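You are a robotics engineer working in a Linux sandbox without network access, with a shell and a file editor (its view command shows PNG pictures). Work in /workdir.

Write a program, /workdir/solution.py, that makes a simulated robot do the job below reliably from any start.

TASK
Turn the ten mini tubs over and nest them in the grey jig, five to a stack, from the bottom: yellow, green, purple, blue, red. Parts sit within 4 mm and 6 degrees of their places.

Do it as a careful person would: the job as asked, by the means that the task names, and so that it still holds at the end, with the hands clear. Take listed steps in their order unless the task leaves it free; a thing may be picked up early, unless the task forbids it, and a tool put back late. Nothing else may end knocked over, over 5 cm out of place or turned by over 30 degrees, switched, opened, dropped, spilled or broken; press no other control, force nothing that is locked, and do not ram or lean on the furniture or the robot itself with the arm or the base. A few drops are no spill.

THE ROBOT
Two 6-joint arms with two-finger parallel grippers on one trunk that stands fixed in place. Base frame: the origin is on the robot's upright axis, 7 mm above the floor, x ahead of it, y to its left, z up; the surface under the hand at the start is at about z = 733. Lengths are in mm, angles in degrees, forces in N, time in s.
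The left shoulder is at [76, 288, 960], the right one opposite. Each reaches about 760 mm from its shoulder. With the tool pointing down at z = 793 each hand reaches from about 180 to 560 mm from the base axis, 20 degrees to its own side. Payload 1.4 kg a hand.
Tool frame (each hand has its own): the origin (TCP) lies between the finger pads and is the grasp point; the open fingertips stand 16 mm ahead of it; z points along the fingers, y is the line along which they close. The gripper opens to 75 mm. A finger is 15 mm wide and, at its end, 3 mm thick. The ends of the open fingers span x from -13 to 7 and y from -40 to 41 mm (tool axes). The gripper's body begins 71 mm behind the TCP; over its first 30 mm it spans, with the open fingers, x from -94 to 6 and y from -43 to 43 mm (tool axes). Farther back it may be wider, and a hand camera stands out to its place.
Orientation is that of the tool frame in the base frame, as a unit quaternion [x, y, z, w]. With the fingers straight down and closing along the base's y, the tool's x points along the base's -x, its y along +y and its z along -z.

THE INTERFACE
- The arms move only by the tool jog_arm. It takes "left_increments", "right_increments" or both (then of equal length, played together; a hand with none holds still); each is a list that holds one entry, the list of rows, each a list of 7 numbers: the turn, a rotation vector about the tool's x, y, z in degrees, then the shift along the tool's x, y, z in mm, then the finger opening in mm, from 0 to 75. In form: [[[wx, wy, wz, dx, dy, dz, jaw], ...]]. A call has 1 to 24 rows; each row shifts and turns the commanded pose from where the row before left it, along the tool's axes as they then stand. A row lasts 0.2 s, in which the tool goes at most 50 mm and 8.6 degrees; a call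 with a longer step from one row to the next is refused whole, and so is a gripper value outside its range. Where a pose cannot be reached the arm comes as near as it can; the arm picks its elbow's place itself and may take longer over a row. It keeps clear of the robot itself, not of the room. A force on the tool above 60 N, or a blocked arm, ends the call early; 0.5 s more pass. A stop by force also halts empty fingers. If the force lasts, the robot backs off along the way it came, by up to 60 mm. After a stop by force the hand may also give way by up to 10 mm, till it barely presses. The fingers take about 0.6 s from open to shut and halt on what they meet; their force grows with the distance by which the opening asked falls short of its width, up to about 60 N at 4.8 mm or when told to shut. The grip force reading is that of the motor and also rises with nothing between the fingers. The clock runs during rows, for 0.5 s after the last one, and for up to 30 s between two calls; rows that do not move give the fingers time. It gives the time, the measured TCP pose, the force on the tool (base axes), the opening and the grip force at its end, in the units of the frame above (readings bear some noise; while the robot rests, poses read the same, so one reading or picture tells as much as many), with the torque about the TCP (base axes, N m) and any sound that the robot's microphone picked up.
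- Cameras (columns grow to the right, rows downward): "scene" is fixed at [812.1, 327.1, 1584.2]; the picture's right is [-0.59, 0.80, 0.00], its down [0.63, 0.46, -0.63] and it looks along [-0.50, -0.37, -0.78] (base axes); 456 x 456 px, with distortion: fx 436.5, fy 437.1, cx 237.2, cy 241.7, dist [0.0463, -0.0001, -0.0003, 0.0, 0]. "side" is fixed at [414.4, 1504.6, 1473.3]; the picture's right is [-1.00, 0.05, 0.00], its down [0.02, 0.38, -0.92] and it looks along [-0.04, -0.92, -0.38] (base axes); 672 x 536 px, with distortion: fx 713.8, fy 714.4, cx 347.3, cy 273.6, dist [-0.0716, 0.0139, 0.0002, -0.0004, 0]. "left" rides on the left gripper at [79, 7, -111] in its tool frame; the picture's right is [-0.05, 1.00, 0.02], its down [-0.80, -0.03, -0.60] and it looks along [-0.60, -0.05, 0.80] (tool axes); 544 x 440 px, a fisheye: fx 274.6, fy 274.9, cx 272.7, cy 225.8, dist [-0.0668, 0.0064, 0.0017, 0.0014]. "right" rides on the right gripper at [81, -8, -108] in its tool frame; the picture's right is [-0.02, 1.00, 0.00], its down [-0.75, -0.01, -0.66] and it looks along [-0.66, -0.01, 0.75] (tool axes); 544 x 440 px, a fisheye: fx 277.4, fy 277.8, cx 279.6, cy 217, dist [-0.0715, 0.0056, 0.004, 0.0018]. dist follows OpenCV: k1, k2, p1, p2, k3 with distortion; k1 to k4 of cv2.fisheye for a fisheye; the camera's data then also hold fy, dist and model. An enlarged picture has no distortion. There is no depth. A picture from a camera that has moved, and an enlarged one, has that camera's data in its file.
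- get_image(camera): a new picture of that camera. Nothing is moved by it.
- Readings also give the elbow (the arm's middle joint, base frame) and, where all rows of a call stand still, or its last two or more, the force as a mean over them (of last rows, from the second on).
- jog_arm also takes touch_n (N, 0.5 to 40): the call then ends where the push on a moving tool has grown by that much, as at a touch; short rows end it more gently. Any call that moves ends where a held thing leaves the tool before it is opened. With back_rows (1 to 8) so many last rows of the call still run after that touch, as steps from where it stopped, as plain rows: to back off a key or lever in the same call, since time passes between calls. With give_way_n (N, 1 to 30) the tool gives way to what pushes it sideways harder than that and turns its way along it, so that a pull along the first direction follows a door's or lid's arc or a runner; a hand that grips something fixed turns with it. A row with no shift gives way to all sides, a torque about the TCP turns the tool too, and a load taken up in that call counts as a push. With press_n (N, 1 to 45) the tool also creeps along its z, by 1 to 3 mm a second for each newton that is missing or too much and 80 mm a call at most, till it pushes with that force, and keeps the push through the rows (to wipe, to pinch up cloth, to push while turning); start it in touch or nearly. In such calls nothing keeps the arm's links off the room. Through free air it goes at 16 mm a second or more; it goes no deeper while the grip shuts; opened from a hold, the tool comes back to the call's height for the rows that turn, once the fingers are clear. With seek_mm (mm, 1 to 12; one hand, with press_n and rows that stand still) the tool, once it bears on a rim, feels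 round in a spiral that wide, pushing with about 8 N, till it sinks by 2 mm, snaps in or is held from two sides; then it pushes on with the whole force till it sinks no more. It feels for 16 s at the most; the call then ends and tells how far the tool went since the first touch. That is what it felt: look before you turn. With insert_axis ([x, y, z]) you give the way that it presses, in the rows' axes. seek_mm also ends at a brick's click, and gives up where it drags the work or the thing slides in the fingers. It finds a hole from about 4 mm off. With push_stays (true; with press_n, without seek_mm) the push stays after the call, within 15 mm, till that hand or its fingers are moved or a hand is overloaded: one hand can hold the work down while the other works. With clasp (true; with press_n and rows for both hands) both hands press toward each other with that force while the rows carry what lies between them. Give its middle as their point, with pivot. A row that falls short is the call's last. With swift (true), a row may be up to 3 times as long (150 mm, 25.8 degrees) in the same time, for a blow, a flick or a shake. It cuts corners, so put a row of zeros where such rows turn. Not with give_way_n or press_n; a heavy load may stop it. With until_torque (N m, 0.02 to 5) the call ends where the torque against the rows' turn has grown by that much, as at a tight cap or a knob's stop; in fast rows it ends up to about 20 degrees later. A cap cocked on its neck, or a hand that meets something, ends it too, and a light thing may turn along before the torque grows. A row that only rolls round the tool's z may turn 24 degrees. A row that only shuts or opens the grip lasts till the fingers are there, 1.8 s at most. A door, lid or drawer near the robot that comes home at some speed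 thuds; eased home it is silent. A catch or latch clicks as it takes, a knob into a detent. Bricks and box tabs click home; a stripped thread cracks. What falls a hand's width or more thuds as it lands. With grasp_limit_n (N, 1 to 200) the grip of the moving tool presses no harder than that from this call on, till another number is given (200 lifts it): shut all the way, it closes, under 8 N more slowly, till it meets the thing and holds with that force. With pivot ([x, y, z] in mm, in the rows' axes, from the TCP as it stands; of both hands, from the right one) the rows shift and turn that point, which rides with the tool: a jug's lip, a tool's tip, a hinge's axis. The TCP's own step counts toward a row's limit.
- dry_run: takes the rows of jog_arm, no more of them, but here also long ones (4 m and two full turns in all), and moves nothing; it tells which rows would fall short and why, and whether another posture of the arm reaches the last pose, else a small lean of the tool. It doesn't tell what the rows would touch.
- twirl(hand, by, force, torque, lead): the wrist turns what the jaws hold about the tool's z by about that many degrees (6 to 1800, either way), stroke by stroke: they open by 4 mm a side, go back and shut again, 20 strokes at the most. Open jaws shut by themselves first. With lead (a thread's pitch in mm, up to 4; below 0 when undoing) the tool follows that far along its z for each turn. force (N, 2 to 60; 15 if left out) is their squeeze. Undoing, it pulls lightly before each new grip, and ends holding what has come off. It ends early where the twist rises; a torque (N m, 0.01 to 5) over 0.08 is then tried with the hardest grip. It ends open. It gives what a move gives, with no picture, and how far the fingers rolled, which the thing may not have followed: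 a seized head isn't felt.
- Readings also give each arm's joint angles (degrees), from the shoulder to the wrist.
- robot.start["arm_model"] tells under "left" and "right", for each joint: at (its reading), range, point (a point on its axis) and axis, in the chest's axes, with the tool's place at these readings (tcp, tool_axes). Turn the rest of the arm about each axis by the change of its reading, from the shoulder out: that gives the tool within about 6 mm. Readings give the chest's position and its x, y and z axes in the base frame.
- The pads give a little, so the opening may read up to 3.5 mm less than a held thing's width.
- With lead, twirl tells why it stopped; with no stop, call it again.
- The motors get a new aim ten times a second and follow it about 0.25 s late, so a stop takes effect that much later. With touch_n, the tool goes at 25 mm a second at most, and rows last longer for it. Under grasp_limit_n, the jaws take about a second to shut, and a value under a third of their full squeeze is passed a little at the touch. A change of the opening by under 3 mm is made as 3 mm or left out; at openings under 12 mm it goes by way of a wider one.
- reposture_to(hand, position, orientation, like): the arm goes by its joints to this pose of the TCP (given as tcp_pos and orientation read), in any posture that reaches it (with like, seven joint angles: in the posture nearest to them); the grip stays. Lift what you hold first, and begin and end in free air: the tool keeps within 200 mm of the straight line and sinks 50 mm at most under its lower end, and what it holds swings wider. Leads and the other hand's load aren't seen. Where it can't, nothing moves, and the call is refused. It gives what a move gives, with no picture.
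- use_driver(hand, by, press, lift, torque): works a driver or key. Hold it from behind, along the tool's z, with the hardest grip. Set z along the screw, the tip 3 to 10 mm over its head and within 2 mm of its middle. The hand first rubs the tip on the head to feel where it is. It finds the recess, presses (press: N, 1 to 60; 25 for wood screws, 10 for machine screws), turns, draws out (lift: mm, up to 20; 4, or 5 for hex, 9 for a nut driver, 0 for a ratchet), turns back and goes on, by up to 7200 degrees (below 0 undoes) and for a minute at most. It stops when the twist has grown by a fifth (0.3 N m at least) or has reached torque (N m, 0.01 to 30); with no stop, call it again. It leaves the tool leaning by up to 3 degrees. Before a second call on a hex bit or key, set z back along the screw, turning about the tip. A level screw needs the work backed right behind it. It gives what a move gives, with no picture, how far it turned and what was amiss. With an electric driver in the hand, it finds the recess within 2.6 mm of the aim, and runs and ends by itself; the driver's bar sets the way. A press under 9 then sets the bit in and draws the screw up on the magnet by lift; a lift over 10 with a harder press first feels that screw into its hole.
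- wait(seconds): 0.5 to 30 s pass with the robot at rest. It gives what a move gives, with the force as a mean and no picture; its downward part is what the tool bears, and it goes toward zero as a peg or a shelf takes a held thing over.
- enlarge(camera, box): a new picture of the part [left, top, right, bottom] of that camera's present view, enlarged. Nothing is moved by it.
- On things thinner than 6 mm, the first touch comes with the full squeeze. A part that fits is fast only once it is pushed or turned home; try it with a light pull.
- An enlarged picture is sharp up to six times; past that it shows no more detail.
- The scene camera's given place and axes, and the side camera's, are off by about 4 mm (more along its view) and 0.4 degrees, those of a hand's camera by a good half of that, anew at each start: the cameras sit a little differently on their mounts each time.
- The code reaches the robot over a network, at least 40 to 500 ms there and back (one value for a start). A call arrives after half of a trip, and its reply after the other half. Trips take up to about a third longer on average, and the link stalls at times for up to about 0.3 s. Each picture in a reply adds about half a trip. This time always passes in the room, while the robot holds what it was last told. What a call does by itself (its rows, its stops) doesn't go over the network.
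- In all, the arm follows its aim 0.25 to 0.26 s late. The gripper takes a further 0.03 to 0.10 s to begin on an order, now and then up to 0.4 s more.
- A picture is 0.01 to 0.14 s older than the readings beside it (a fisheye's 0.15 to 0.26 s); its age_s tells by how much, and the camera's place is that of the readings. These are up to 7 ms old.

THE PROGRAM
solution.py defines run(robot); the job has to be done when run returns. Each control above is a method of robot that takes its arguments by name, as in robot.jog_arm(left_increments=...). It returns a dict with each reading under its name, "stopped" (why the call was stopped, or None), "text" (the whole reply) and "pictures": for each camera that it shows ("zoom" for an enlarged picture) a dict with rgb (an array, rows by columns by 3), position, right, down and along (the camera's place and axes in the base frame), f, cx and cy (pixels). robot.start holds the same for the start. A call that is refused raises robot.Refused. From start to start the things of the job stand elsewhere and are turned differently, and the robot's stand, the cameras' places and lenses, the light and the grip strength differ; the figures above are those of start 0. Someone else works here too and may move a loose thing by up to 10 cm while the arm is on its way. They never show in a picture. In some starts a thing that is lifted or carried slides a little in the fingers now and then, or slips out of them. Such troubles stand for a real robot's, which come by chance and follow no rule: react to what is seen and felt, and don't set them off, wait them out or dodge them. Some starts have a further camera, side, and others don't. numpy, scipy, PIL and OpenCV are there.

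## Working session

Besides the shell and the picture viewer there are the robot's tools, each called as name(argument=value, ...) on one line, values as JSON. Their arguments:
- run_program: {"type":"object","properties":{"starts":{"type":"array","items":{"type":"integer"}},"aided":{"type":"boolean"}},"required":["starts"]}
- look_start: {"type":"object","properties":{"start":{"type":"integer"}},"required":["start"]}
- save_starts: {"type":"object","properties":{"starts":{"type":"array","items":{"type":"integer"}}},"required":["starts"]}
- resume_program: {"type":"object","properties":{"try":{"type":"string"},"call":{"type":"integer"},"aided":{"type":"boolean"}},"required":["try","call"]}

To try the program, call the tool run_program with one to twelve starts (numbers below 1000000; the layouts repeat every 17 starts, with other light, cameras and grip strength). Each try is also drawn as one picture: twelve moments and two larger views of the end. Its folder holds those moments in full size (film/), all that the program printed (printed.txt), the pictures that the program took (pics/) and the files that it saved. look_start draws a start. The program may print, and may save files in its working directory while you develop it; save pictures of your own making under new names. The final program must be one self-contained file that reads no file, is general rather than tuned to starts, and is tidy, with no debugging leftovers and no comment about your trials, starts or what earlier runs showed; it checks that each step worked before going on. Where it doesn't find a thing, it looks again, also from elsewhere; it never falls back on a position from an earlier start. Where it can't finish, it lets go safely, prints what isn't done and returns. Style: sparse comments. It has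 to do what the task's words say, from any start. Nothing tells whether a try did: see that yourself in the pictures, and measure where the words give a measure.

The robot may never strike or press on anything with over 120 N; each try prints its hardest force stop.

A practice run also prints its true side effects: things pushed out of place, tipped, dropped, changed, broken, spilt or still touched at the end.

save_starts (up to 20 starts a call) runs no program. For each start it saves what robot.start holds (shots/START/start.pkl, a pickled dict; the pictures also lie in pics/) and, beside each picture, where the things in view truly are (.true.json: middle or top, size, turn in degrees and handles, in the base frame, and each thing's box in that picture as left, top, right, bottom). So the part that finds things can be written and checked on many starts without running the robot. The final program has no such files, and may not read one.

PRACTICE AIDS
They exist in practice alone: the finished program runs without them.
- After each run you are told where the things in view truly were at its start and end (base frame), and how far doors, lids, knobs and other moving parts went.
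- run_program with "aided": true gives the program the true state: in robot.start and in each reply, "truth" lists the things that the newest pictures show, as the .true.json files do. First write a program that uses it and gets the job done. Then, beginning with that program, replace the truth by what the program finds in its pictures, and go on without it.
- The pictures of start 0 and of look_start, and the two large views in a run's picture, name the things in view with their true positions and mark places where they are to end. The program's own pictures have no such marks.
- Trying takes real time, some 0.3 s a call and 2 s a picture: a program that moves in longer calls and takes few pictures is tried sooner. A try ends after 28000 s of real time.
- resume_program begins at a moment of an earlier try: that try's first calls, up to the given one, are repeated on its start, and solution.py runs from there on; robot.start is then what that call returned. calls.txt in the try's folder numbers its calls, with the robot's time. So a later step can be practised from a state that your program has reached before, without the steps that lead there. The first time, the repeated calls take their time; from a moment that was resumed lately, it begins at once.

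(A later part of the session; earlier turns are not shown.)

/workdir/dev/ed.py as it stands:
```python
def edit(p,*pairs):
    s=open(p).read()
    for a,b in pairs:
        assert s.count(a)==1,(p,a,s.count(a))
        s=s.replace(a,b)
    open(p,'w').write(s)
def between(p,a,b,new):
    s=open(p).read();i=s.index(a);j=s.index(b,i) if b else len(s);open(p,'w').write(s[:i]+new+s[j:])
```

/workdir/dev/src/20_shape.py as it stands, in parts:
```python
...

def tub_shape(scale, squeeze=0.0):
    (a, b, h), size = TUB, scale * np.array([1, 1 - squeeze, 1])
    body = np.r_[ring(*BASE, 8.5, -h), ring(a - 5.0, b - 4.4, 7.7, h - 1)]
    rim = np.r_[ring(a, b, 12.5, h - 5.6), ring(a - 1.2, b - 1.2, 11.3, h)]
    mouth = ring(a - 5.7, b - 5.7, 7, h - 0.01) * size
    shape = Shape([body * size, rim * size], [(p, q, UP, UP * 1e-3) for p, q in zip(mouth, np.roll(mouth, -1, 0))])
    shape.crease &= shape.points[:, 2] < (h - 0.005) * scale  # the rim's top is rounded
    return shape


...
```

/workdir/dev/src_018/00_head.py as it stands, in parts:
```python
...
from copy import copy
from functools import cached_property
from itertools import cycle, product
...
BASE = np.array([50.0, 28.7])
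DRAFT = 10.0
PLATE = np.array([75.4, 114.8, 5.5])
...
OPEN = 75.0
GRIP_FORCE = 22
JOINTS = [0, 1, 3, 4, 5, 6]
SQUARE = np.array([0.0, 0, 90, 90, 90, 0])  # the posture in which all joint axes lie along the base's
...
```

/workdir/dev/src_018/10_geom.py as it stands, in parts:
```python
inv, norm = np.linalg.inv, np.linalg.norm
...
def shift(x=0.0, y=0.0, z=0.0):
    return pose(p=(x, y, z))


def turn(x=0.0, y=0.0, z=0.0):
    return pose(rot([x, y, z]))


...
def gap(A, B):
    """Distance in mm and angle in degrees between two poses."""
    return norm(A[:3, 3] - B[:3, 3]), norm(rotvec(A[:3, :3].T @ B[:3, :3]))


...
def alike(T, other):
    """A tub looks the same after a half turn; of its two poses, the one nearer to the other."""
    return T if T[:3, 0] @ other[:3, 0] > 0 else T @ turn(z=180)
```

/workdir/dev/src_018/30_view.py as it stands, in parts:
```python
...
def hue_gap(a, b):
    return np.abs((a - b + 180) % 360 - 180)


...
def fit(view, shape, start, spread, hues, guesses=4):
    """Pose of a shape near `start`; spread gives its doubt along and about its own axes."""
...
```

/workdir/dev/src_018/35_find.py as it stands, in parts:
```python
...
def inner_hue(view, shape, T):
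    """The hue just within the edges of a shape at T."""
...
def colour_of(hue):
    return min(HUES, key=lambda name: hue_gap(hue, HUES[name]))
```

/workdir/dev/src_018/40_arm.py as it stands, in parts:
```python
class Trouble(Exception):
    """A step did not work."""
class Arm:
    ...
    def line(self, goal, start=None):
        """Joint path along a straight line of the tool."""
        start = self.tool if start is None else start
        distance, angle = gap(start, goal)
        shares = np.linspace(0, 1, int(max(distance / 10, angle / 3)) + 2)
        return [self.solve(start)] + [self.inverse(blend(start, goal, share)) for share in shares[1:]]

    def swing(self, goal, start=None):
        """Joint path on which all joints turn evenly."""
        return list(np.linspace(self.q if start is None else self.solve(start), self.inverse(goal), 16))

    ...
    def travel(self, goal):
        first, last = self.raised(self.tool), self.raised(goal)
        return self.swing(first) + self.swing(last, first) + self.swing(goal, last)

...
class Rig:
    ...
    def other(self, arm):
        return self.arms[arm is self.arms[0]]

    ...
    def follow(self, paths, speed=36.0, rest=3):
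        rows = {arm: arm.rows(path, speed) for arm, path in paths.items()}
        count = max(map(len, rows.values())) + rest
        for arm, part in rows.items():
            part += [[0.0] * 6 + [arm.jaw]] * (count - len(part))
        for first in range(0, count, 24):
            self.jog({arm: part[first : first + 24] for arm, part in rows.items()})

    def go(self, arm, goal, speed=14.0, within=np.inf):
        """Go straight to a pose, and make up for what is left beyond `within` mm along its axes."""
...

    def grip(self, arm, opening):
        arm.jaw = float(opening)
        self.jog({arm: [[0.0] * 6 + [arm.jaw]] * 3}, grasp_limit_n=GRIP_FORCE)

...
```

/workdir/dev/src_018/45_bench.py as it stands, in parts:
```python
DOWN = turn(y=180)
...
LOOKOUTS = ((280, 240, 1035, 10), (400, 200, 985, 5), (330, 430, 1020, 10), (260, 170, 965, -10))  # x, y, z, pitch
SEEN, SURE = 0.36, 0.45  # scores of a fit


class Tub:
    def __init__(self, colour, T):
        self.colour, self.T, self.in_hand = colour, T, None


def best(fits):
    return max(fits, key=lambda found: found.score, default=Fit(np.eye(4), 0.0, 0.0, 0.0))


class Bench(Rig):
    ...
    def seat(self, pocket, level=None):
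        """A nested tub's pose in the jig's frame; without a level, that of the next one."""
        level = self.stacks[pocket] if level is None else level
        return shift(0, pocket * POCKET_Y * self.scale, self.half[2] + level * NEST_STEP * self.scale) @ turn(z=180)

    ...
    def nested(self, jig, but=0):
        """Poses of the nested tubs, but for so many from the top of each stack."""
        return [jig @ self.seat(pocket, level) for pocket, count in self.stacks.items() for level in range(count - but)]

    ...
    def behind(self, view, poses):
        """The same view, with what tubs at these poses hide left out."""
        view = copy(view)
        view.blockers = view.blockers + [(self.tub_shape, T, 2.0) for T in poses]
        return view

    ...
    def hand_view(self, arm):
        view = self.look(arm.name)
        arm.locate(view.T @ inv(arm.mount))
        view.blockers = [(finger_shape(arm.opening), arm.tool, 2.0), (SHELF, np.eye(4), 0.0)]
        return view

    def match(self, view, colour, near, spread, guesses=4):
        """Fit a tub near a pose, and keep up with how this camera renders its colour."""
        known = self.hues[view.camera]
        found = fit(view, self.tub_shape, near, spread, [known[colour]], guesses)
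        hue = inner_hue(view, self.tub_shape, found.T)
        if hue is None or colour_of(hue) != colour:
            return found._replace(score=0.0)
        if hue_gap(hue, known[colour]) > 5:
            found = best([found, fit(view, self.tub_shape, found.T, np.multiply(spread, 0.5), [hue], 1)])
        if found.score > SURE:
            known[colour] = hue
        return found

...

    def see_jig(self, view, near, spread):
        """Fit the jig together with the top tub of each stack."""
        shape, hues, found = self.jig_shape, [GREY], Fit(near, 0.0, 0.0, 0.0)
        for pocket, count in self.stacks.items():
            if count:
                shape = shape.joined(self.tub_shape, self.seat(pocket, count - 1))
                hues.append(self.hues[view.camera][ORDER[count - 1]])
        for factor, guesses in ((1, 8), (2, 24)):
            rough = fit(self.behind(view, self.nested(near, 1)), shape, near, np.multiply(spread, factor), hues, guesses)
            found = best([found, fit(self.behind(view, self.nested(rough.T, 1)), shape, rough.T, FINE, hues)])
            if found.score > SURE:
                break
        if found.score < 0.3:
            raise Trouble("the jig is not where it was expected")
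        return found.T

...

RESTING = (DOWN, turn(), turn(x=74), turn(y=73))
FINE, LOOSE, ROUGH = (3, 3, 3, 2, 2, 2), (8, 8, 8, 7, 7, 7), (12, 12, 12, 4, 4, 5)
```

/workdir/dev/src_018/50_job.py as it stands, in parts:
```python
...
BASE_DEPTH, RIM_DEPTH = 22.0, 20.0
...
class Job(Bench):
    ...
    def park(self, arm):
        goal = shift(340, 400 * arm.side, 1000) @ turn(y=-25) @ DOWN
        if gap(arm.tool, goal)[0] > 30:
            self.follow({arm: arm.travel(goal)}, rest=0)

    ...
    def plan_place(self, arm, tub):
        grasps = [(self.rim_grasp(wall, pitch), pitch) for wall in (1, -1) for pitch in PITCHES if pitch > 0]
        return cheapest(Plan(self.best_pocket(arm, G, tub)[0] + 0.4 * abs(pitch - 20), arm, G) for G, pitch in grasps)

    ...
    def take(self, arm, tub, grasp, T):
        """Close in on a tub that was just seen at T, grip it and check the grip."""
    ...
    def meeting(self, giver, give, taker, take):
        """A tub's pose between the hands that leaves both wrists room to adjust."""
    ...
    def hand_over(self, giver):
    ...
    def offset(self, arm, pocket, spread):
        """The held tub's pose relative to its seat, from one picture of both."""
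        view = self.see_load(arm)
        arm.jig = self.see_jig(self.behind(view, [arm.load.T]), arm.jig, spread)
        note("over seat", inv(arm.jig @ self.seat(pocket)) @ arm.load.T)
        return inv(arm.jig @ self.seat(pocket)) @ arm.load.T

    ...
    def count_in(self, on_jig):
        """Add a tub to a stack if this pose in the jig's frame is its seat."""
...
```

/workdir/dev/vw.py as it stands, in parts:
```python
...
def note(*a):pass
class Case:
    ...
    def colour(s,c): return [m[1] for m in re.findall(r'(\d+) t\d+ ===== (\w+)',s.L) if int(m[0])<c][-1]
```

```bash
cd /workdir/dev && cat src/50_job.py
```

```text
Plan = namedtuple("Plan", "cost arm grasp way", defaults=[None])  # with a way, the tub is shoved along it
BASE_DEPTH, RIM_DEPTH = 22.0, 20.0
PITCHES = (-20, -10, 0, 10, 20, 27, 34, 42)
FLIPS = (turn(), turn(z=180))
OPEN_HAND, SHUT_HAND = finger_shape(OPEN).points, finger_shape(20).points


def cheapest(options):
    return min(options, key=lambda option: option[0])


class Job(Bench):
    def __init__(self, robot):
        super().__init__(robot)
        self.spots, self.setbacks, self.chance = [], 0, np.random.default_rng(0)

    def park(self, arm):
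        goal = shift(340, 400 * arm.side, 1000) @ turn(y=-25) @ DOWN
        if gap(arm.tool, goal)[0] > 30:
            self.follow({arm: arm.travel(goal)}, rest=0)

    def base_grasp(self, pitch, along):
        """Tool pose in a tub's frame for a grip across its base, so far from its middle."""
        return shift(along - 5 * np.sign(pitch), 0, BASE_DEPTH - self.half[2]) @ turn(y=-pitch) @ shift(z=-TIP)

    def rim_grasp(self, wall, pitch):
        """Tool pose in a tub's frame for a pinch of one long wall."""
        tips = shift(np.interp(pitch, (-20, 10, 42), (-15, 20, 35)), wall * (self.half[1] - 6.5), self.half[2] - RIM_DEPTH)
        return tips @ turn(x=180 - wall * DRAFT) @ turn(y=-pitch) @ shift(z=-TIP)

    def strain(self, arm, tool, tub, hand=SHUT_HAND):
        """Cost of working at a tool pose, for joints near their ends and for things in the hand's way."""
        if tool[2, 2] > -0.6 or (ease := arm.ease(tool, shift(z=90) @ tool)) < 1:
            return np.inf
        probes = apply(tool, np.r_[arm.mount[:3, 3] + box(*[(-16, 16)] * 3), hand])
        shelf = min(SHELF.distance(probes + height * UP).min() for height in (0, 45, 90))
        if shelf < 6:
            return np.inf
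        room = min(shelf - 6, probes[:, 2].min() - TABLE_Z + 10, self.room(probes[:8], tub), self.room(probes, tub) + 14)
        return max(0, 16 - ease) ** 2 / 8 + max(0, 18 - room) ** 2 / 10

    def crowding(self, T, tub):
        """Cost of a tub's standing at T."""
        return max(0, 20 - self.room(apply(T, self.tub_shape.points[::3]), tub)) ** 2 / 10

    def best_pocket(self, arm, grasp, tub):
        """Cost and pocket for setting down a tub that is held like this."""
        options = []
        for pocket in self.open_pockets():
            cost = self.strain(arm, self.jig @ self.seat(pocket) @ shift(z=NEST_STEP) @ grasp, tub)
            options.append((cost + 15 * (pocket != arm.side) + 3 * (grasp[1, 3] * pocket > 0), pocket))
        return min(options)

    def plan_place(self, arm, tub):
        grasps = [(self.rim_grasp(wall, pitch), pitch) for wall in (1, -1) for pitch in PITCHES if pitch > 0]
        return cheapest(Plan(self.best_pocket(arm, G, tub)[0] + 0.4 * abs(pitch - 20), arm, G) for G, pitch in grasps)

    def grasps(self, arm, tub):
        """The ways to grip a tub, each with the cost of getting it into the jig from there."""
        if tub.T[2, 2] < 0:
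            onward = min(self.plan_place(self.other(arm), tub).cost, 60)
            for pitch, along in product(PITCHES, (0, 15, -15)):
                yield self.base_grasp(pitch, along), onward + 0.3 * abs(pitch - 15) + 0.6 * abs(along)
        else:
            for pitch, wall in product(PITCHES, (1, -1)):
                grasp = self.rim_grasp(wall, pitch)
                yield grasp, min(self.best_pocket(arm, grasp, tub)[0], 60) + 0.3 * abs(pitch - 15)

    def plan_pick(self, tub):
        plans = []
        for arm in self.arms:
            for (grasp, cost), flip in product(self.grasps(arm, tub), FLIPS):
                tool = tub.T @ flip @ grasp
                strain = self.strain(arm, tool, tub, OPEN_HAND if tub.T[2, 2] < 0 else SHUT_HAND)
                if strain < 50 and abs(tub.T[2, 2]) > 0.7:
                    cost += strain + 8 * tool[0, 0] - arm.side * (tool[1, 3] - self.jig[1, 3]) / 15
                    plans.append(Plan(cost + self.whim(), arm, flip @ grasp))
        plan = cheapest(plans) if plans and self.setbacks % 4 < 3 else self.plan_shove(tub)
        if plan.cost == np.inf:
            raise Trouble(f"a {tub.colour} tub is out of reach")
        note("plan", plan.arm.name, plan.cost, plan.grasp, plan.way, "tub", tub.T)
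        return plan

    def whim(self):
        """A chance cost, so that a plan which has failed is not just repeated."""
        return 1.5 * min(self.setbacks, 4) * self.chance.normal()

    def plan_shove(self, tub):
        """Tip over a tub that lies on its side, or drag one by its base to where there is more room."""
        opening = tub.T[:3, 2]
        if abs(opening[2]) < 0.7:
            way = -75 * unit(opening * [1, 1, 0])
            points = apply(tub.T, self.tub_shape.points)
            top = points[points[:, 2] > points[:, 2].max() - 8].mean(0)
            way *= 1 if opening[2] > -0.2 else -1
            touches = [top - 0.3 * way - 12 * UP]
        else:
            ways = [length * rot([0, 0, angle])[:, 0] for length in (45, 80) for angle in range(0, 360, 20)]
            ends = [shift(*way) @ tub.T for way in ways]
            costs = [self.crowding(T, tub) / 4 + norm((T[:2, 3] - (430, 0)) * (0.6, 0.2)) + self.whim() for T in ends]
            way = ways[np.argmin(costs)]
            touches = [apply(tub.T, (0, 0, -self.half[2])) + reach * unit(way) - 7 * UP for reach in (5, 20)]
        plans = []
        for arm, touch, pitch, yaw in product(self.arms, touches, (-30, *PITCHES, 50), (0, -45, 45, -90, 90)):
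            out = touch - arm.points[0]
            tool = shift(*touch) @ turn(z=np.degrees(np.arctan2(out[1], out[0]))) @ turn(y=-pitch)
            tool = tool @ DOWN @ turn(z=yaw) @ shift(z=-TIP)
            cost = self.strain(arm, tool, tub) + self.strain(arm, shift(*way) @ tool, tub)
            plans.append(Plan(cost + abs(pitch - 10) / 3 + abs(yaw) / 10 + self.whim(), arm, inv(tub.T) @ tool, way))
        return cheapest(plans)

    def approach(self, tub):
        """Bring a hand over a tub, following it if it has been moved; gives the plan and the pose seen."""
        for _ in range(4):
            plan = self.plan_pick(tub)
            arm = plan.arm
            self.park(self.other(arm))
            arm.jaw = OPEN
            self.follow({arm: arm.travel(shift(z=90) @ tub.T @ plan.grasp)})
            view = self.hand_view(arm)
            found = self.match(view, tub.colour, tub.T, ROUGH, 10)
            if found.score < SURE:
                others = self.sightings(view, tub.colour, self.stances(RESTING), around(tub.T, 140), LOOSE, 10)
                found = best([found] + others)
                note("searched", found.score, found.T)
            if found.score < SEEN:
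                break
            planned, tub.T = tub.T, alike(found.T, tub.T)
            distance, angle = gap(tub.T, planned)
            hand = OPEN_HAND if plan.way is None and tub.T[2, 2] < 0 else SHUT_HAND
            if distance < 45 and angle < 15 and self.strain(arm, tub.T @ plan.grasp, tub, hand) < np.inf:
                return plan, view
        raise Trouble(f"a {tub.colour} tub is not where it was seen")

    def shove(self, arm, tool, way):
        arm.jaw = 14.0
        self.go(arm, shift(z=25) @ tool, within=4)
        self.go(arm, tool, 6)
        self.go(arm, shift(*way) @ tool, 10)
        self.go(arm, shift(z=70) @ arm.tool)

    def take(self, arm, tub, grasp, T):
        """Close in on a tub that was just seen at T, grip it and check the grip."""
        by_rim = grasp[2, 2] < 0
        outside = shift(z=RIM_DEPTH + 12 if by_rim else -BASE_DEPTH - 12) @ grasp
        arm.jaw = 44.0 if by_rim else OPEN
        for _ in range(3):
            self.go(arm, T @ outside, within=(6, 3, 6))
            T = self.see(self.hand_view(arm), tub.colour, T, (4, 4, 4, 2, 2, 2))
            note("outside", inv(T @ outside) @ arm.tool)
            if abs((inv(T @ outside) @ arm.tool)[1, 3]) < (8 if by_rim else 3.5):
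                break
        self.go(arm, T @ grasp, 8, within=(5, 2, 3))
        self.grip(arm, 0)
        width = 6.2 * self.scale if by_rim else 2 * BASE[1] * self.scale + 7
        note("gripped", arm.opening, width)
        if abs(arm.opening - width) > (4 if by_rim else 6):
            raise Trouble(f"the fingers did not close properly on a {tub.colour} tub")
        T = self.see(self.hand_view(arm), tub.colour, T, (4, 4, 4, 3, 3, 3))
        tub.in_hand, arm.load = inv(arm.tool) @ T, tub
        if tub.in_hand[0, 0] < 0:
            tub.in_hand = tub.in_hand @ turn(z=180)
        note("taken", grasp @ inv(arm.tool) @ T)

    def see_load(self, arm):
        """Look where the held tub sits in the fingers now."""
        view, tub = self.hand_view(arm), arm.load
        tub.T = self.see(view, tub.colour, arm.tool @ tub.in_hand, (4, 2, 4, 2, 4, 1.5))
        if max(gap(tub.in_hand, inv(arm.tool) @ tub.T)) > 3.5: note("slid", inv(tub.in_hand) @ inv(arm.tool) @ tub.T)
        tub.in_hand = inv(arm.tool) @ tub.T
        return view

    def meeting(self, giver, give, taker, take):
        """A tub's pose between the hands that leaves both wrists room to adjust."""

        def place(u):
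            x, y, z, yaw, tilt, roll = np.array([420, 0, 1060, 0, -90, 0]) + u * [50, 50, 50, 15, 10, 20]
            return shift(x, y * giver.side, z) @ turn(z=yaw * giver.side) @ turn(y=roll) @ turn(x=tilt * giver.side) @ DOWN

        def cost(u):
            T = place(u)
            giving = giver.ease(T @ give, T @ shift(z=-45) @ give)
            taking = taker.ease(*(T @ shift(z=65) @ turn(x=error) @ take for error in (-5, 5)))
            return u @ u - min(giving + 5, taking, 16)

        options = {"initial_simplex": np.eye(7, 6), "maxfev": 400}
        found = minimize(cost, np.zeros(6), method="Nelder-Mead", options=options)
        note("meeting", found.x, found.x @ found.x - found.fun)
        return place(found.x)

    def hand_over(self, giver):
        taker, tub = self.other(giver), giver.load
        grasp = self.plan_place(taker, tub).grasp
        place = self.meeting(giver, inv(tub.in_hand), taker, grasp)
        self.follow({giver: giver.travel(place @ inv(tub.in_hand))})
        self.see_load(giver)
        away = tub.T @ shift(z=-45) @ inv(tub.in_hand)
        taker.jaw = 44.0
        self.follow({taker: taker.swing(pose(place[:3, :3], tub.T[:3, 3]) @ shift(z=65) @ grasp)})
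        self.take(taker, tub, grasp, self.see(self.hand_view(taker), tub.colour, tub.T, (12, 12, 12, 5, 5, 6)))
        giver.load = None
        self.grip(giver, OPEN)
        self.follow({giver: giver.line(away)}, 14, rest=0)
        self.park(giver)
        return taker

    def offset(self, arm, pocket, spread):
        """The held tub's pose relative to its seat, from one picture of both."""
        view = self.see_load(arm)
        arm.jig = self.see_jig(self.behind(view, [arm.load.T]), arm.jig, spread)
        note("over seat", inv(arm.jig @ self.seat(pocket)) @ arm.load.T)
        return inv(arm.jig @ self.seat(pocket)) @ arm.load.T

    def place(self, arm):
        tub = arm.load
        cost, pocket = self.best_pocket(arm, inv(tub.in_hand), tub)
        note("pocket", arm.name, pocket, cost, inv(tub.in_hand))
        if cost > 100:
            raise Trouble(f"a {tub.colour} tub cannot be set in the jig as it is held")
        first = self.stacks[pocket] == 0
        entry = (12 if first else 2 * TUB[2] - NEST_STEP) * self.scale + 5
        if arm.jig is None:
            arm.jig = self.jig

        def over_seat(x, y, z):
            return arm.jig @ self.seat(pocket) @ shift(x, y, z) @ inv(tub.in_hand)

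        self.follow({arm: arm.travel(over_seat(0, 0, entry + 40))})
        self.offset(arm, pocket, (12, 12, 10, 3, 3, 3))
        drift = np.zeros(2)
        for _ in range(3):
            for _ in range(4):
                self.go(arm, over_seat(*-drift, entry), 10, within=3)
                error = self.offset(arm, pocket, FINE)[:2, 3] + drift
                if np.abs(error).max() < (2.5 if first else 4):
                    break
            depth = self.half[2] - apply(inv(tub.in_hand), (7, 0, TIP))[2]
            self.go(arm, over_seat(*-drift, -1 if first else max(3, depth + 2 - NEST_STEP)), 8)
            if not first:
                break
            *error, height = self.offset(arm, pocket, FINE)[:3, 3]
            if height < 5.5 or np.abs(error).max() < 1.8:
                break
            drift += 0.7 * np.array(error)
        self.release(arm)
        view = self.hand_view(arm)
        arm.jig = self.see_jig(self.behind(view, [arm.jig @ self.seat(pocket)]), arm.jig, FINE)
        T = self.see(self.behind(view, self.nested(arm.jig)), tub.colour, arm.jig @ self.seat(pocket), (4, 4, 4, 4, 3, 2))
        if not self.count_in(inv(arm.jig) @ T):
            self.loose.append(Tub(tub.colour, self.jig @ inv(arm.jig) @ T))
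            raise Trouble(f"a {tub.colour} tub did not sink into its seat")

    def count_in(self, on_jig):
        """Add a tub to a stack if this pose in the jig's frame is its seat."""
        for pocket in self.open_pockets():
            distance, angle = gap(on_jig, self.seat(pocket))
            if distance < 40: note("RESULT", self.stacks[pocket], inv(self.seat(pocket)) @ on_jig)
            if distance < 5.5 and min(angle, 180 - angle) < 5:
                self.stacks[pocket] += 1
                return True
        return False

    def release(self, arm):
        """Open the fingers and draw them out of or off the tub."""
        arm.load = None
        self.grip(arm, min(arm.opening + 24, OPEN))
        up = unit(UP - arm.tool[2, 1] * arm.tool[:3, 1])
        self.go(arm, shift(*65 * up) @ arm.tool)

    def put_down(self, arm):
        """Set the held tub on a free spot where one stood before."""
        tub, options = arm.load, []
        stance = turn() if tub.in_hand[2, 2] > 0 else turn(x=180)
        for spot, yaw in product(self.spots, range(0, 360, 20)):
            T = spot @ turn(z=yaw) @ stance
            crowding = self.crowding(T, tub)
            for pitch in (0, -7, 7, -15, 15) if crowding < 60 else ():
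                tool = shift(z=TABLE_Z + self.half[2] + abs(pitch) - T[2, 3]) @ T @ turn(y=pitch) @ inv(tub.in_hand)
                cost = self.strain(arm, tool, tub, OPEN_HAND) + 2 * crowding + abs(pitch) + abs(T[1, 3]) / 10
                options.append((cost, tool))
        cost, tool = cheapest(options + [(np.inf, None)])
        if cost == np.inf:
            raise Trouble(f"there is no place to put a {tub.colour} tub down")
        sag = 10 if arm.jig is None else arm.jig[2, 3] - self.jig[2, 3]
        note("put down", cost, tool @ tub.in_hand, sag)
        self.park(self.other(arm))
        self.follow({arm: arm.travel(shift(z=80) @ tool)}, rest=0)
        self.go(arm, shift(z=sag) @ tool, 10)
        self.release(arm)

    def free_hands(self):
        """Draw empty hands back and put down what the others hold."""
        for arm in sorted(self.arms, key=lambda arm: arm.load is not None):
            with suppress(Trouble):
                if arm.load:
                    self.grip(arm, 0)
                    if arm.opening > 2:
                        self.put_down(arm)
                        continue
            with suppress(Trouble):
                arm.load = None
                self.grip(arm, min(arm.opening + 30, OPEN))
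                if abs(arm.tool[1, 3]) < 150 or arm.tool[2, 3] < TABLE_Z + 150:
                    self.go(arm, arm.tool @ shift(z=-40))

    def deliver(self, tub):
        try:
            (_, arm, grasp, way), view = self.approach(tub)
        finally:
            self.loose.remove(tub)
        if tub.T[2, 2] > 0.95 and gap(tub.T, self.jig)[0] < 150:
            jig = self.see_jig(self.behind(view, [tub.T]), self.jig, ROUGH)
            if self.count_in(inv(jig) @ tub.T):
                return
        if way is not None:
            self.shove(arm, tub.T @ grasp, way)
            raise Trouble(f"a {tub.colour} tub could not be gripped where it lay")
        self.take(arm, tub, grasp, tub.T)
        self.follow({arm: arm.line(shift(z=60) @ arm.tool)}, 20, rest=0)
        if tub.T[2, 2] < 0:
            arm = self.hand_over(arm)
        self.place(arm)

    def work(self):
        self.survey()
        self.spots = [tub.T for tub in self.loose]
        while min(self.stacks.values()) < len(ORDER):
            colour = ORDER[min(self.stacks.values())]
            note("=====", colour)
            try:
                if self.missing(colour):
                    self.find(colour)
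                tubs = [tub for tub in self.loose if tub.colour == colour]
                self.deliver(min(tubs, key=lambda tub: gap(tub.T, self.jig)[0]))
                self.setbacks = 0
            except Trouble as trouble:
                note("TROUBLE", trouble)
                self.setbacks += 1
                if self.setbacks > 5:
                    raise
                self.free_hands()


def run(robot):
    job = Job(robot)
    try:
        job.work()
    except Trouble as trouble:
        print(f"Not done: {10 - sum(job.stacks.values())} of the ten tubs are not nested ({trouble}).")
        job.free_hands()
    for arm in job.arms:
        with suppress(Trouble):
            job.park(arm)
```

```bash
cd /workdir/dev && cat build.sh ed.py tail.py sm.sh lg.sh && cat t28.py && cat st1.py st2.py && cat vw.py && cat ov.py
```

```text
#!/bin/bash
cd /workdir/dev
if [ "$1" = final ]; then cat src/*.py > ../solution.py; else cat src/*.py $2 tail.py > ../solution.py; fi
python3 -m py_compile ../solution.py && wc -l ../solution.py; rm -rf ../__pycache__
python3 chk.py
def edit(p,*pairs):
    s=open(p).read()
    for a,b in pairs:
        assert s.count(a)==1,(p,a,s.count(a))
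        s=s.replace(a,b)
    open(p,'w').write(s)
def between(p,a,b,new):
    s=open(p).read();i=s.index(a);j=s.index(b,i) if b else len(s);open(p,'w').write(s[:i]+new+s[j:])


# ---- development only ----
import pickle as _pk, os as _os, sys as _sys, traceback as _tb
_log = open("log.txt", "w"); _rec = []; _state = {"t": 0}
def _fmt(x):
    if isinstance(x, np.ndarray) and x.shape == (4, 4): return f"{np.round(x[:3,3],1).tolist()}{np.round(rotvec(x[:3,:3]),1).tolist()}".replace(",", "")
    if isinstance(x, np.ndarray): return str(np.round(x, 1).tolist()).replace(",", "")
    if isinstance(x, (float, np.floating)): return f"{x:.3g}" if abs(x) < 1 else f"{x:.4g}"
    return str(x)
def note(*a):
    print(f"{len(_rec):3d} t{_state['t']:.0f}", *map(_fmt, a), file=_log, flush=True)
class _Spy:
    def __init__(s, robot): s._r = robot; s.start = robot.start; s.Refused = robot.Refused
    def __getattr__(s, name):
        def call(**k):
            try: r = getattr(s._r, name)(**k)
            except s.Refused as e: note("!! refused", name, str(e)[:200]); raise
            _rec.append((name, k, r)); _state["t"] = r.get("t", _state["t"])
            x = [l for l in r["text"].split("\n") if not l.startswith(("left_", "right_", "chest", "t:", "taken", "every row")) and "joints allow" not in l and "of its own" not in l]
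            if x or r["stopped"]: note("!!", name, str(x)[:200])
            return r
        return call
_fit = fit; _fits = []
def fit(view, shape, start, spread, hue, guesses=4, **k):  
    F = _fit(view, shape, start, spread, hue, guesses, **k)
    if guesses > 2:
        fr = _sys._getframe(1)
        while fr.f_code.co_name in ('match','see','<listcomp>','<genexpr>','see_jig'): fr = fr.f_back
        kind = "tub" if len(shape.solids) == 2 else "jig"
        note("     fit", fr.f_code.co_name, kind, F.score, F.edges, F.cover, inv(start) @ F.T)
        def px(T):
            eye = view.T[:3, 3]; seen = shape.edges_from(apply(inv(T), eye)); P = apply(T, shape.points[seen]); keep = np.ones(len(P), bool)
            for o, pl, m in view.blockers: keep &= ~o.crossed(apply(inv(pl), eye), apply(inv(pl), P), margin=m)
            return view.project(P[keep]).astype(np.float32)
        _fits.append(dict(call=getattr(view, "_call", 0), who=fr.f_code.co_name, kind=kind, start=start, spread=spread, hue=hue, T=F.T, score=F[1:], px=px(F.T), px0=px(start)))
    return F
_vinit = View.__init__
def _vi(s, *a, **k): _vinit(s, *a, **k); s._call = len(_rec)
View.__init__ = _vi
_run = run
def run(robot):
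    try: _run(_Spy(robot))
    except Exception: print(_tb.format_exc()[-900:]); note(_tb.format_exc())
    finally:
        for _, _, r in _rec:
            for p in r["pictures"].values(): p.pop("rgb", None)
        _pk.dump(dict(start=robot.start, rec=_rec, fits=_fits), open("rec.pkl", "wb"))
#!/bin/bash
# summary of runs: ./sm.sh 014
for d in /workdir/runs/$1*; do echo "## $d"; grep -E "${2:-scale|!!|TROUBLE|Error|searched|slid}" $d/log.txt | cut -c1-170; grep RESULT $d/log.txt | awk '{printf "%s ", $4}'; tail -1 $d/log.txt | cut -c1-60; done
#!/bin/bash
awk -v a=$2 -v b=$3 '$1>=a && $1<=b' /workdir/runs/$1/log.txt | cut -c1-150 | sed 's/  */ /g'
from vw import *
for name in sys.argv[1:]:
    C=Case(name);s=C.j.scale;print(name);q=0;o=''
    ev=re.findall(r'(\d+) t\d+ +(fit approach|fit hand_over|outside|taken|TROUBLE)',C.L);seen=set()
    for c,what in ev:
        c=int(c)
        if what=='TROUBLE': o+=' TROUBLE';continue
        if c in seen: continue
        seen.add(c);v=C.view(c);f=C.fits(c)[0];hue=[inner_hue(v,C.j.tub_shape,f['T'])]
        if what=='fit approach': q=0;print(o);o=f'{c:4d}';T=f['start']
        if what=='fit hand_over': T=f['start'];o+=' ||'
        if what=='taken' and C.opening>40: q=np.clip(1-C.opening/(2*BASE[1]*s+9),0,.15);o+=f' q{q:.2f}'
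        sp=np.multiply(f['spread'],1.3) if 'fit' in what else (4,4,4,1.5,1.5,1.5)
        F=fit(v,tub_shape(s,q),T,sp,hue,12);d=gap(T,F.T);T=F.T
        o+=f' {F.score*100:.0f}/{F.edges*100:.0f}({d[0]:.0f},{d[1]:.0f})'
    print(o)
import glob,pickle,numpy as np,sys,collections
D=collections.defaultdict(list)
for d in sorted(sum((glob.glob(f'/workdir/runs/{r}_*') for r in sys.argv[1:]),[])):
    try: F=pickle.load(open(d+'/rec.pkl','rb'))['fits']
    except Exception: continue
    G=collections.defaultdict(list)
    for f in F:
        if f['who'] not in('best','align'): G[f['call'],f['who'],f['kind']].append(f)
    for (c,w,k),fs in G.items():
        f=max(fs,key=lambda f:f['score'][0]);D[w,k].append((*f['score'],d.split('/')[-1],c))
for k,v in D.items():
    a=np.array([x[:3] for x in v]);print(k,len(v),'score',np.percentile(a[:,0],[0,5,25,50]).round(2),'edges',np.percentile(a[:,1],[0,5,25,50]).round(2),'cover',np.percentile(a[:,2],[0,5,50]).round(2))
    print('    low:',[(round(x[0],2),round(x[1],2),x[3].replace('start',''),x[4]) for x in sorted(v,key=lambda x:x[1])[:4]])
import re,glob,sys,numpy as np
np.set_printoptions(precision=1,suppress=True,linewidth=200)
L=''.join(open(f).read() for r in sys.argv[1:] for f in glob.glob(f'/workdir/runs/{r}_*/log.txt'))
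num=lambda s:[float(x) for x in re.findall(r'-?[\d.]+',s)]
A=np.array([num(m) for m in re.findall(r'RESULT (.*)',L)])
for l in range(5):
    B=A[A[:,0]==l,1:];print('level',l,len(B),'mean',B.mean(0),'min',B.min(0),'max',B.max(0))
for w in ('approach tub','hand_over tub','see_load tub'):
    B=np.array([num(m) for m in re.findall(r'fit '+w+' (.*)',L) if 'e-' not in m]);B=B[B[:,0]>.3];print(w,len(B),'sc',B[:,0].min().round(2),B[:,1].min().round(2),'mean',B[:,3:].mean(0),'sd',B[:,3:].std(0),'max',np.abs(B[:,3:]).max(0))
exec(open('load.py').read())
from rl import Run
import re
def note(*a):pass
class Case:
    def __init__(s,name):
        s.R=R=Run(name);s.L=open(R.d+'/log.txt').read()
        class Rb: start=R.start
        s.j=Job(Rb);s.j.set_scale(float(re.search(r'scale ([\d.]+)',s.L)[1]))
    def view(s,c):
        R=s.R;cam=R.cam(c);v=View(cam,{'pictures':{cam:R.pic(c)}})
        if cam!='scene':
            s.arm=arm=s.j.arms[cam=='right'];s.tool=v.T@inv(arm.mount);s.opening=R.reading(c)[cam+'_opening']
            v.blockers=[(finger_shape(s.opening),s.tool,2.),(SHELF,np.eye(4),0.)]
        return v
    def fits(s,c,kind='tub'): return [f for f in s.R.fits if f['call']==c and f['kind']==kind]
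    def colour(s,c): return [m[1] for m in re.findall(r'(\d+) t\d+ ===== (\w+)',s.L) if int(m[0])<c][-1]
import sys,numpy as np,cv2
from mont import mont
from rl import Run
k=1;ims=[]
for a in sys.argv[1:]:
    if 'start' in a: R=Run(a);name=a;continue
    if a.startswith('x'): k=float(a[1:]);continue
    c=int(a);im=R.rgb(c)
    if im.shape[0]==440: im=im[:330]
    im=cv2.resize((255*(im/255)**0.75).astype(np.uint8),None,fx=k,fy=k,interpolation=cv2.INTER_CUBIC)
    for kind in ('tub','jig'):
        fs=[f for f in R.fits if f['call']==c and f['kind']==kind]
        if fs:
            f=max(fs,key=lambda f:f['score'][0])
            for x,y in np.round((f['px']+.5)*k-.5).astype(int):
                if 0<=x<im.shape[1] and 0<=y<im.shape[0]: im[y:y+1+(k>1.2),x:x+1+(k>1.2)]=(255,255,255) if kind=='tub' else (0,255,255)
    cv2.putText(im,f'{name[9:]}:{c}',(5,20),0,0.6,(255,255,0),2);ims.append(im)
mont(ims,cols=min(len(ims),max(1,int(1700/ims[0].shape[1]))))
```

```bash
cd /workdir && ls && ls tries | tail -20; cd dev; ./sm.sh 018 | head -120
```

```text
dev
pics
runs
shots
solution.py
start0
## /workdir/runs/018_start0
  5 t5 scale 1.001 jig 0.506 [405.9 -80.1 739.6][0.0 -0.0 -7.3]
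 29 t84 slid [3.0 -2.8 4.0][3.1 1.7 -1.6]
 47 t118 slid [-4.8 0.2 2.5][-0.7 2.9 -0.3]
 59 t148 slid [2.4 -1.7 -0.5][-7.0 1.3 -0.3]
 75 t183 TROUBLE a green tub could not be gripped where it lay
 95 t226 slid [-5.1 2.5 -0.4][-5.5 -5.2 -0.3]
107 t255 slid [1.8 3.3 0.9][-3.1 0.7 -0.1]
124 t289 slid [5.2 -0.3 0.9][-1.0 -7.1 -0.0]
136 t319 slid [0.9 -4.1 -0.6][3.5 -0.0 -1.0]
165 t383 slid [4.7 -2.0 2.4][-4.4 0.8 -0.3]
194 t446 slid [4.6 1.2 1.9][2.3 -0.8 0.8]
211 t482 slid [5.1 0.8 0.2][-0.0 -17.0 1.3]
242 t548 slid [0.6 -1.2 0.8][3.2 -2.3 0.3]
254 t578 slid [2.6 -3.9 2.5][1.9 0.9 0.2]
265 t602 TROUBLE a red tub is not where it was expected
280 t640 TROUBLE a red tub could not be gripped where it lay
313 t714 slid [3.3 2.4 2.2][-3.3 0.7 0.4]
333 t755 slid [5.9 -0.5 8.7][0.5 -12.1 1.6]
345 t784 slid [7.9 -1.7 7.0][-1.3 0.2 0.2]
0 0 1 1 2 2 3 3 4 4 354 t802 RESULT 4 [-1.2 1.2 -1.6][-0.2 -0.3 0.5]
## /workdir/runs/018_start14
  5 t6 scale 0.939 jig 0.521 [462.2 -82.6 741.1][0.0 -0.0 -13.8]
 17 t52 slid [1.8 -0.3 2.5][-1.4 -5.3 -0.7]
 29 t82 slid [11.6 7.1 5.3][1.6 -1.2 1.3]
 31 t85 slid [2.1 2.6 1.7][0.9 0.2 -1.3]
 53 t117 slid [1.6 -0.8 0.2][3.2 -2.2 -0.1]
 65 t144 slid [3.3 1.7 3.8][-5.2 1.9 3.4]
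 89 t183 slid [0.6 -0.5 2.7][-1.7 -5.4 0.1]
103 t211 slid [1.1 2.9 -1.3][-9.2 1.9 1.8]
120 t240 !! jog_arm ['heard: thud', 'stopped in row 9 (left hand): the held thing left the tool; the commanded pose is now the measured one']
122 t242 TROUBLE stopped in row 9 (left hand): the held thing left the tool; the commanded pose is now the measured one
148 t291 TROUBLE the fingers did not close properly on a green tub
174 t344 TROUBLE a green tub is not where it was expected
192 t388 TROUBLE a green tub could not be gripped where it lay
225 t452 slid [3.3 -4.0 2.5][3.8 1.5 -0.3]
242 t483 slid [-9.7 -1.7 8.5][-0.7 -4.4 -1.3]
257 t512 slid [5.0 1.9 4.0][-4.7 1.3 3.1]
277 t546 slid [-5.3 2.0 11.4][1.5 1.0 0.5]
291 t575 slid [4.7 -2.9 5.3][3.0 2.0 -2.0]
310 t606 slid [10.2 1.8 10.2][0.1 -12.8 2.7]
322 t633 slid [8.7 -0.5 6.9][-1.4 -0.2 0.0]
340 t664 slid [0.4 -0.3 4.9][-1.2 -0.8 0.3]
352 t691 slid [2.5 -5.8 2.9][1.8 1.3 -0.7]
372 t726 slid [-1.2 0.6 3.8][-2.1 -2.4 -1.0]
384 t753 slid [9.5 3.0 6.5][1.7 0.3 -0.6]
415 t812 slid [4.3 1.2 3.1][-8.6 2.1 3.5]
0 0 1 1 2 2 3 3 4 4 421 t822 RESULT 4 [0.4 2.0 1.0][-0.5 0.0 0.4]
## /workdir/runs/018_start2
  5 t5 scale 0.978 jig 0.503 [574.5 -112.9 740.0][0.0 0.0 -12.2]
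 20 t59 slid [0.1 0.0 10.6][-0.2 13.7 -0.3]
 32 t87 slid [4.1 1.7 3.1][4.0 1.6 -1.6]
 34 t90 slid [2.0 2.5 1.6][1.2 -0.1 -1.1]
 95 t217 slid [-1.0 7.8 -0.6][-0.8 0.3 0.8]
126 t279 slid [0.6 -3.9 -1.3][3.6 0.1 -0.8]
136 t297 TROUBLE a purple tub is not where it was expected
156 t337 slid [-3.5 0.2 2.5][-0.9 -0.6 -1.3]
199 t427 slid [5.9 2.5 5.2][3.8 1.1 -2.1]
229 t489 slid [-0.1 6.9 -0.4][0.1 -0.4 -1.0]
249 t524 slid [0.3 -0.2 10.2][-0.3 13.6 -0.3]
281 t590 slid [4.2 -0.1 -1.1][0.0 -6.3 1.3]
295 t622 slid [5.9 2.9 5.0][4.2 1.0 -2.0]
312 t655 slid [3.8 -0.0 -0.3][-1.2 -3.5 0.4]
324 t683 slid [0.1 5.8 1.0][0.8 0.8 -1.2]
0 0 1 1 2 2 3 3 4 4 332 t697 RESULT 4 [1.2 -0.4 2.0][0.5 0.2 0.4]
## /workdir/runs/018_start3
  5 t5 scale 1.007 jig 0.509 [553.4 20.7 740.7][0.0 -0.0 -0.2]
 16 t47 slid [-5.0 -0.3 0.3][0.1 0.2 0.1]
 35 t81 slid [-2.4 -2.4 -1.7][-0.8 0.3 1.1]
243 t474 slid [-2.9 -1.2 -3.8][1.2 -0.0 0.6]
0 0 1 1 2 2 3 3 4 4 311 t603 RESULT 4 [0.7 1.9 2.9][-0.6 -0.0 0.8]ls: cannot access 'tries': No such file or directory
```

```bash
cd /workdir/dev && cat > e1.py <<'EOF'
from ed import *
edit('src/00_head.py',
 ("from functools import cached_property","from functools import cache, cached_property"),
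 ("DRAFT = 10.0","DRAFT = 13.0"),
 ("GRIP_FORCE = 22\n","BASE_FORCE, RIM_FORCE = 14, 22\n"))
edit('src/20_shape.py',("def tub_shape(scale, squeeze=0.0):","@cache\ndef tub_shape(scale, squeeze=0.0):"))
edit('src/40_arm.py',
 ("    def grip(self, arm, opening):","    def grip(self, arm, opening, force=BASE_FORCE):"),
 ("grasp_limit_n=GRIP_FORCE","grasp_limit_n=force"))
edit('src/45_bench.py',
 ("SEEN, SURE = 0.36, 0.45  # scores of a fit\n",
  "RESTING = (DOWN, turn(), turn(x=74), turn(y=73))\n"
  "FINE, LOOSE, ROUGH = (3, 3, 3, 2, 2, 2), (8, 8, 8, 7, 7, 7), (12, 12, 12, 4, 4, 5)  # spreads of a fit\n"
  "SEEN, SURE = 0.36, 0.45  # scores of a fit\n"),
 ("""

RESTING = (DOWN, turn(), turn(x=74), turn(y=73))
FINE, LOOSE, ROUGH = (3, 3, 3, 2, 2, 2), (8, 8, 8, 7, 7, 7), (12, 12, 12, 4, 4, 5)
""","") ,
 ("        self.colour, self.T, self.in_hand = colour, T, None\n",
  "        self.colour, self.T, self.in_hand = colour, T, None\n"
  "        self.squeeze = 0.0  # share of its width by which it gives in a grip\n"
  "        self.edges = 0.0  # share of its edges that showed at the last look\n"),
)
between('src/45_bench.py',"    def match(self","    def see_jig(self",'''    def match(self, view, colour, near, spread, guesses=4, squeeze=0.0):
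        """Fit a tub near a pose, and keep up with how this camera renders its colour."""
        known, shape = self.hues[view.camera], tub_shape(self.scale, squeeze)
        found = fit(view, shape, near, spread, [known[colour]], guesses)
        hue = inner_hue(view, shape, found.T)
        if hue is None or colour_of(hue) != colour:
            return found._replace(score=0.0)
        if hue_gap(hue, known[colour]) > 5:
            found = best([found, fit(view, shape, found.T, np.multiply(spread, 0.5), [hue], 1)])
        if found.score > SURE:
            known[colour] = hue
        return found

    def see(self, view, tub, spread, edges=0.0):
        """Bring a tub's pose up to date."""
        found = self.match(view, tub.colour, tub.T, spread, 6, tub.squeeze)
        if found.score < SURE:
            wide = self.match(view, tub.colour, tub.T, np.multiply(spread, 2), 16, tub.squeeze)
            found = wide if 0.9 * wide.score > found.score else found
        if found.score < 0.22 or found.edges < max(edges, 0.45):
            raise Trouble(f"a {tub.colour} tub is not where it was expected")
        tub.T, tub.edges = found.T, found.edges

''')
edit('src/50_job.py',
 ("            planned, tub.T = tub.T, alike(found.T, tub.T)\n","            planned, tub.T, tub.edges = tub.T, alike(found.T, tub.T), found.edges\n"))
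between('src/50_job.py',"    def take(self","    def meeting(self",'''    def take(self, arm, tub, grasp, edges=0.0):
        """Close in on a tub that this hand has just seen, grip it and check the grip."""
        by_rim = grasp[2, 2] < 0
        outside = shift(z=RIM_DEPTH + 12 if by_rim else -BASE_DEPTH - 12) @ grasp
        arm.jaw = 44.0 if by_rim else OPEN
        for _ in range(3):
            self.go(arm, tub.T @ outside, within=(6, 3, 6))
            self.see(self.hand_view(arm), tub, (4, 4, 4, 2, 2, 2), edges)
            note("outside", inv(tub.T @ outside) @ arm.tool)
            if abs((inv(tub.T @ outside) @ arm.tool)[1, 3]) < (8 if by_rim else 3.5):
                break
        self.go(arm, tub.T @ grasp, 8, within=(5, 2, 3))
        self.grip(arm, 0, RIM_FORCE if by_rim else BASE_FORCE)
        width = 2 * BASE[1] * self.scale + 9
        least, most = (3, 9.5) if by_rim else (width - 12, width + 4)
        note("gripped", arm.opening, width)
        if not least < arm.opening < most:
            raise Trouble(f"the fingers did not close properly on a {tub.colour} tub")
        if not by_rim:
            tub.squeeze = round(max(1 - arm.opening / width, 0.0), 2)
        self.see(self.hand_view(arm), tub, (4, 4, 4, 2, 2, 2))
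        tub.T = alike(tub.T, arm.tool)
        tub.in_hand, arm.load = inv(arm.tool) @ tub.T, tub
        note("taken", grasp @ tub.in_hand)

    def see_load(self, arm):
        """Look where the held tub sits in the fingers now."""
        view, tub = self.hand_view(arm), arm.load
        tub.T = arm.tool @ tub.in_hand
        self.see(view, tub, (4, 3, 4, 3, 4, 2))
        if max(gap(tub.in_hand, inv(arm.tool) @ tub.T)) > 3.5: note("slid", inv(tub.in_hand) @ inv(arm.tool) @ tub.T)
        tub.in_hand = inv(arm.tool) @ tub.T
        return view

''')
between('src/50_job.py',"    def hand_over(self","    def offset(self",'''    def hand_over(self, giver):
        taker, tub = self.other(giver), giver.load
        grasp = self.plan_place(taker, tub).grasp
        narrowed = shift(y=-grasp[1, 3] * tub.squeeze)
        place = self.meeting(giver, inv(tub.in_hand), taker, grasp)
        self.follow({giver: giver.travel(place @ inv(tub.in_hand))})
        tub.T = giver.tool @ tub.in_hand
        away = tub.T @ shift(z=-45) @ inv(tub.in_hand)
        taker.jaw = 44.0
        self.follow({taker: taker.swing(place @ shift(z=HOVER) @ grasp)})
        self.see(self.hand_view(taker), tub, (15, 15, 15, 6, 6, 7))
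        self.take(taker, tub, narrowed @ grasp)
        giver.load, tub.in_hand, tub.squeeze = None, tub.in_hand @ narrowed, 0.0
        self.grip(giver, OPEN)
        self.follow({giver: giver.line(away)}, 14, rest=0)
        self.park(giver)
        return taker

''')
edit('src/50_job.py',
 ("BASE_DEPTH, RIM_DEPTH = 22.0, 20.0","BASE_DEPTH, RIM_DEPTH, HOVER = 22.0, 20.0, 72.0"),
 ("T @ shift(z=65) @ turn(x=error)","T @ shift(z=HOVER) @ turn(x=error)"),
 ("""        T = self.see(self.behind(view, self.nested(arm.jig)), tub.colour, arm.jig @ self.seat(pocket), (4, 4, 4, 4, 3, 2))
        if not self.count_in(inv(arm.jig) @ T):
            self.loose.append(Tub(tub.colour, self.jig @ inv(arm.jig) @ T))
""","""        tub.T = arm.jig @ self.seat(pocket)
        self.see(self.behind(view, self.nested(arm.jig)), tub, (4, 4, 4, 4, 3, 2))
        if not self.count_in(inv(arm.jig) @ tub.T):
            self.loose.append(Tub(tub.colour, self.jig @ inv(arm.jig) @ tub.T))
"""),
 ("min(angle, 180 - angle) < 5:","min(angle, 180 - angle) < 3.5:"),
 ("        self.take(arm, tub, grasp, tub.T)\n","        self.take(arm, tub, grasp, 0.8 * tub.edges)\n"),
)
EOF
python3 e1.py && ./build.sh && python3 --version && cat chk.py && grep -n "Python\|python" /workdir/runs/018_start0/printed.txt | head
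```

```text
1240 ../solution.py
unused []
Python 3.13.15
import ast,builtins,sys
src=open('/workdir/solution.py').read();t=ast.parse(src)
d=set(dir(builtins));u={};attrs=set();used=set()
for n in ast.walk(t):
    if isinstance(n,(ast.FunctionDef,ast.ClassDef)): d.add(n.name);attrs.add(n.name)
    elif isinstance(n,ast.arg): d.add(n.arg)
    elif isinstance(n,ast.alias): d.add((n.asname or n.name).split('.')[0])
    elif isinstance(n,ast.ExceptHandler) and n.name: d.add(n.name)
    elif isinstance(n,ast.Name): (d.add(n.id) if not isinstance(n.ctx,ast.Load) else u.setdefault(n.id,n.lineno))
    elif isinstance(n,ast.Attribute):
        if isinstance(n.ctx,ast.Store): attrs.add(n.attr)
        else: used.add(n.attr)
bad={k:v for k,v in u.items() if k not in d}
for n in ast.walk(t):
    if isinstance(n,ast.Attribute) and isinstance(n.value,ast.Name) and n.value.id in('self','arm','job','view','tub','giver','taker') and n.attr not in attrs: bad[n.attr]=n.lineno
if bad: print('UNDEFINED',bad)
print('unused',[k for k in (d|attrs)-set(dir(builtins))-set(u)-used if not k.startswith('_')])
```

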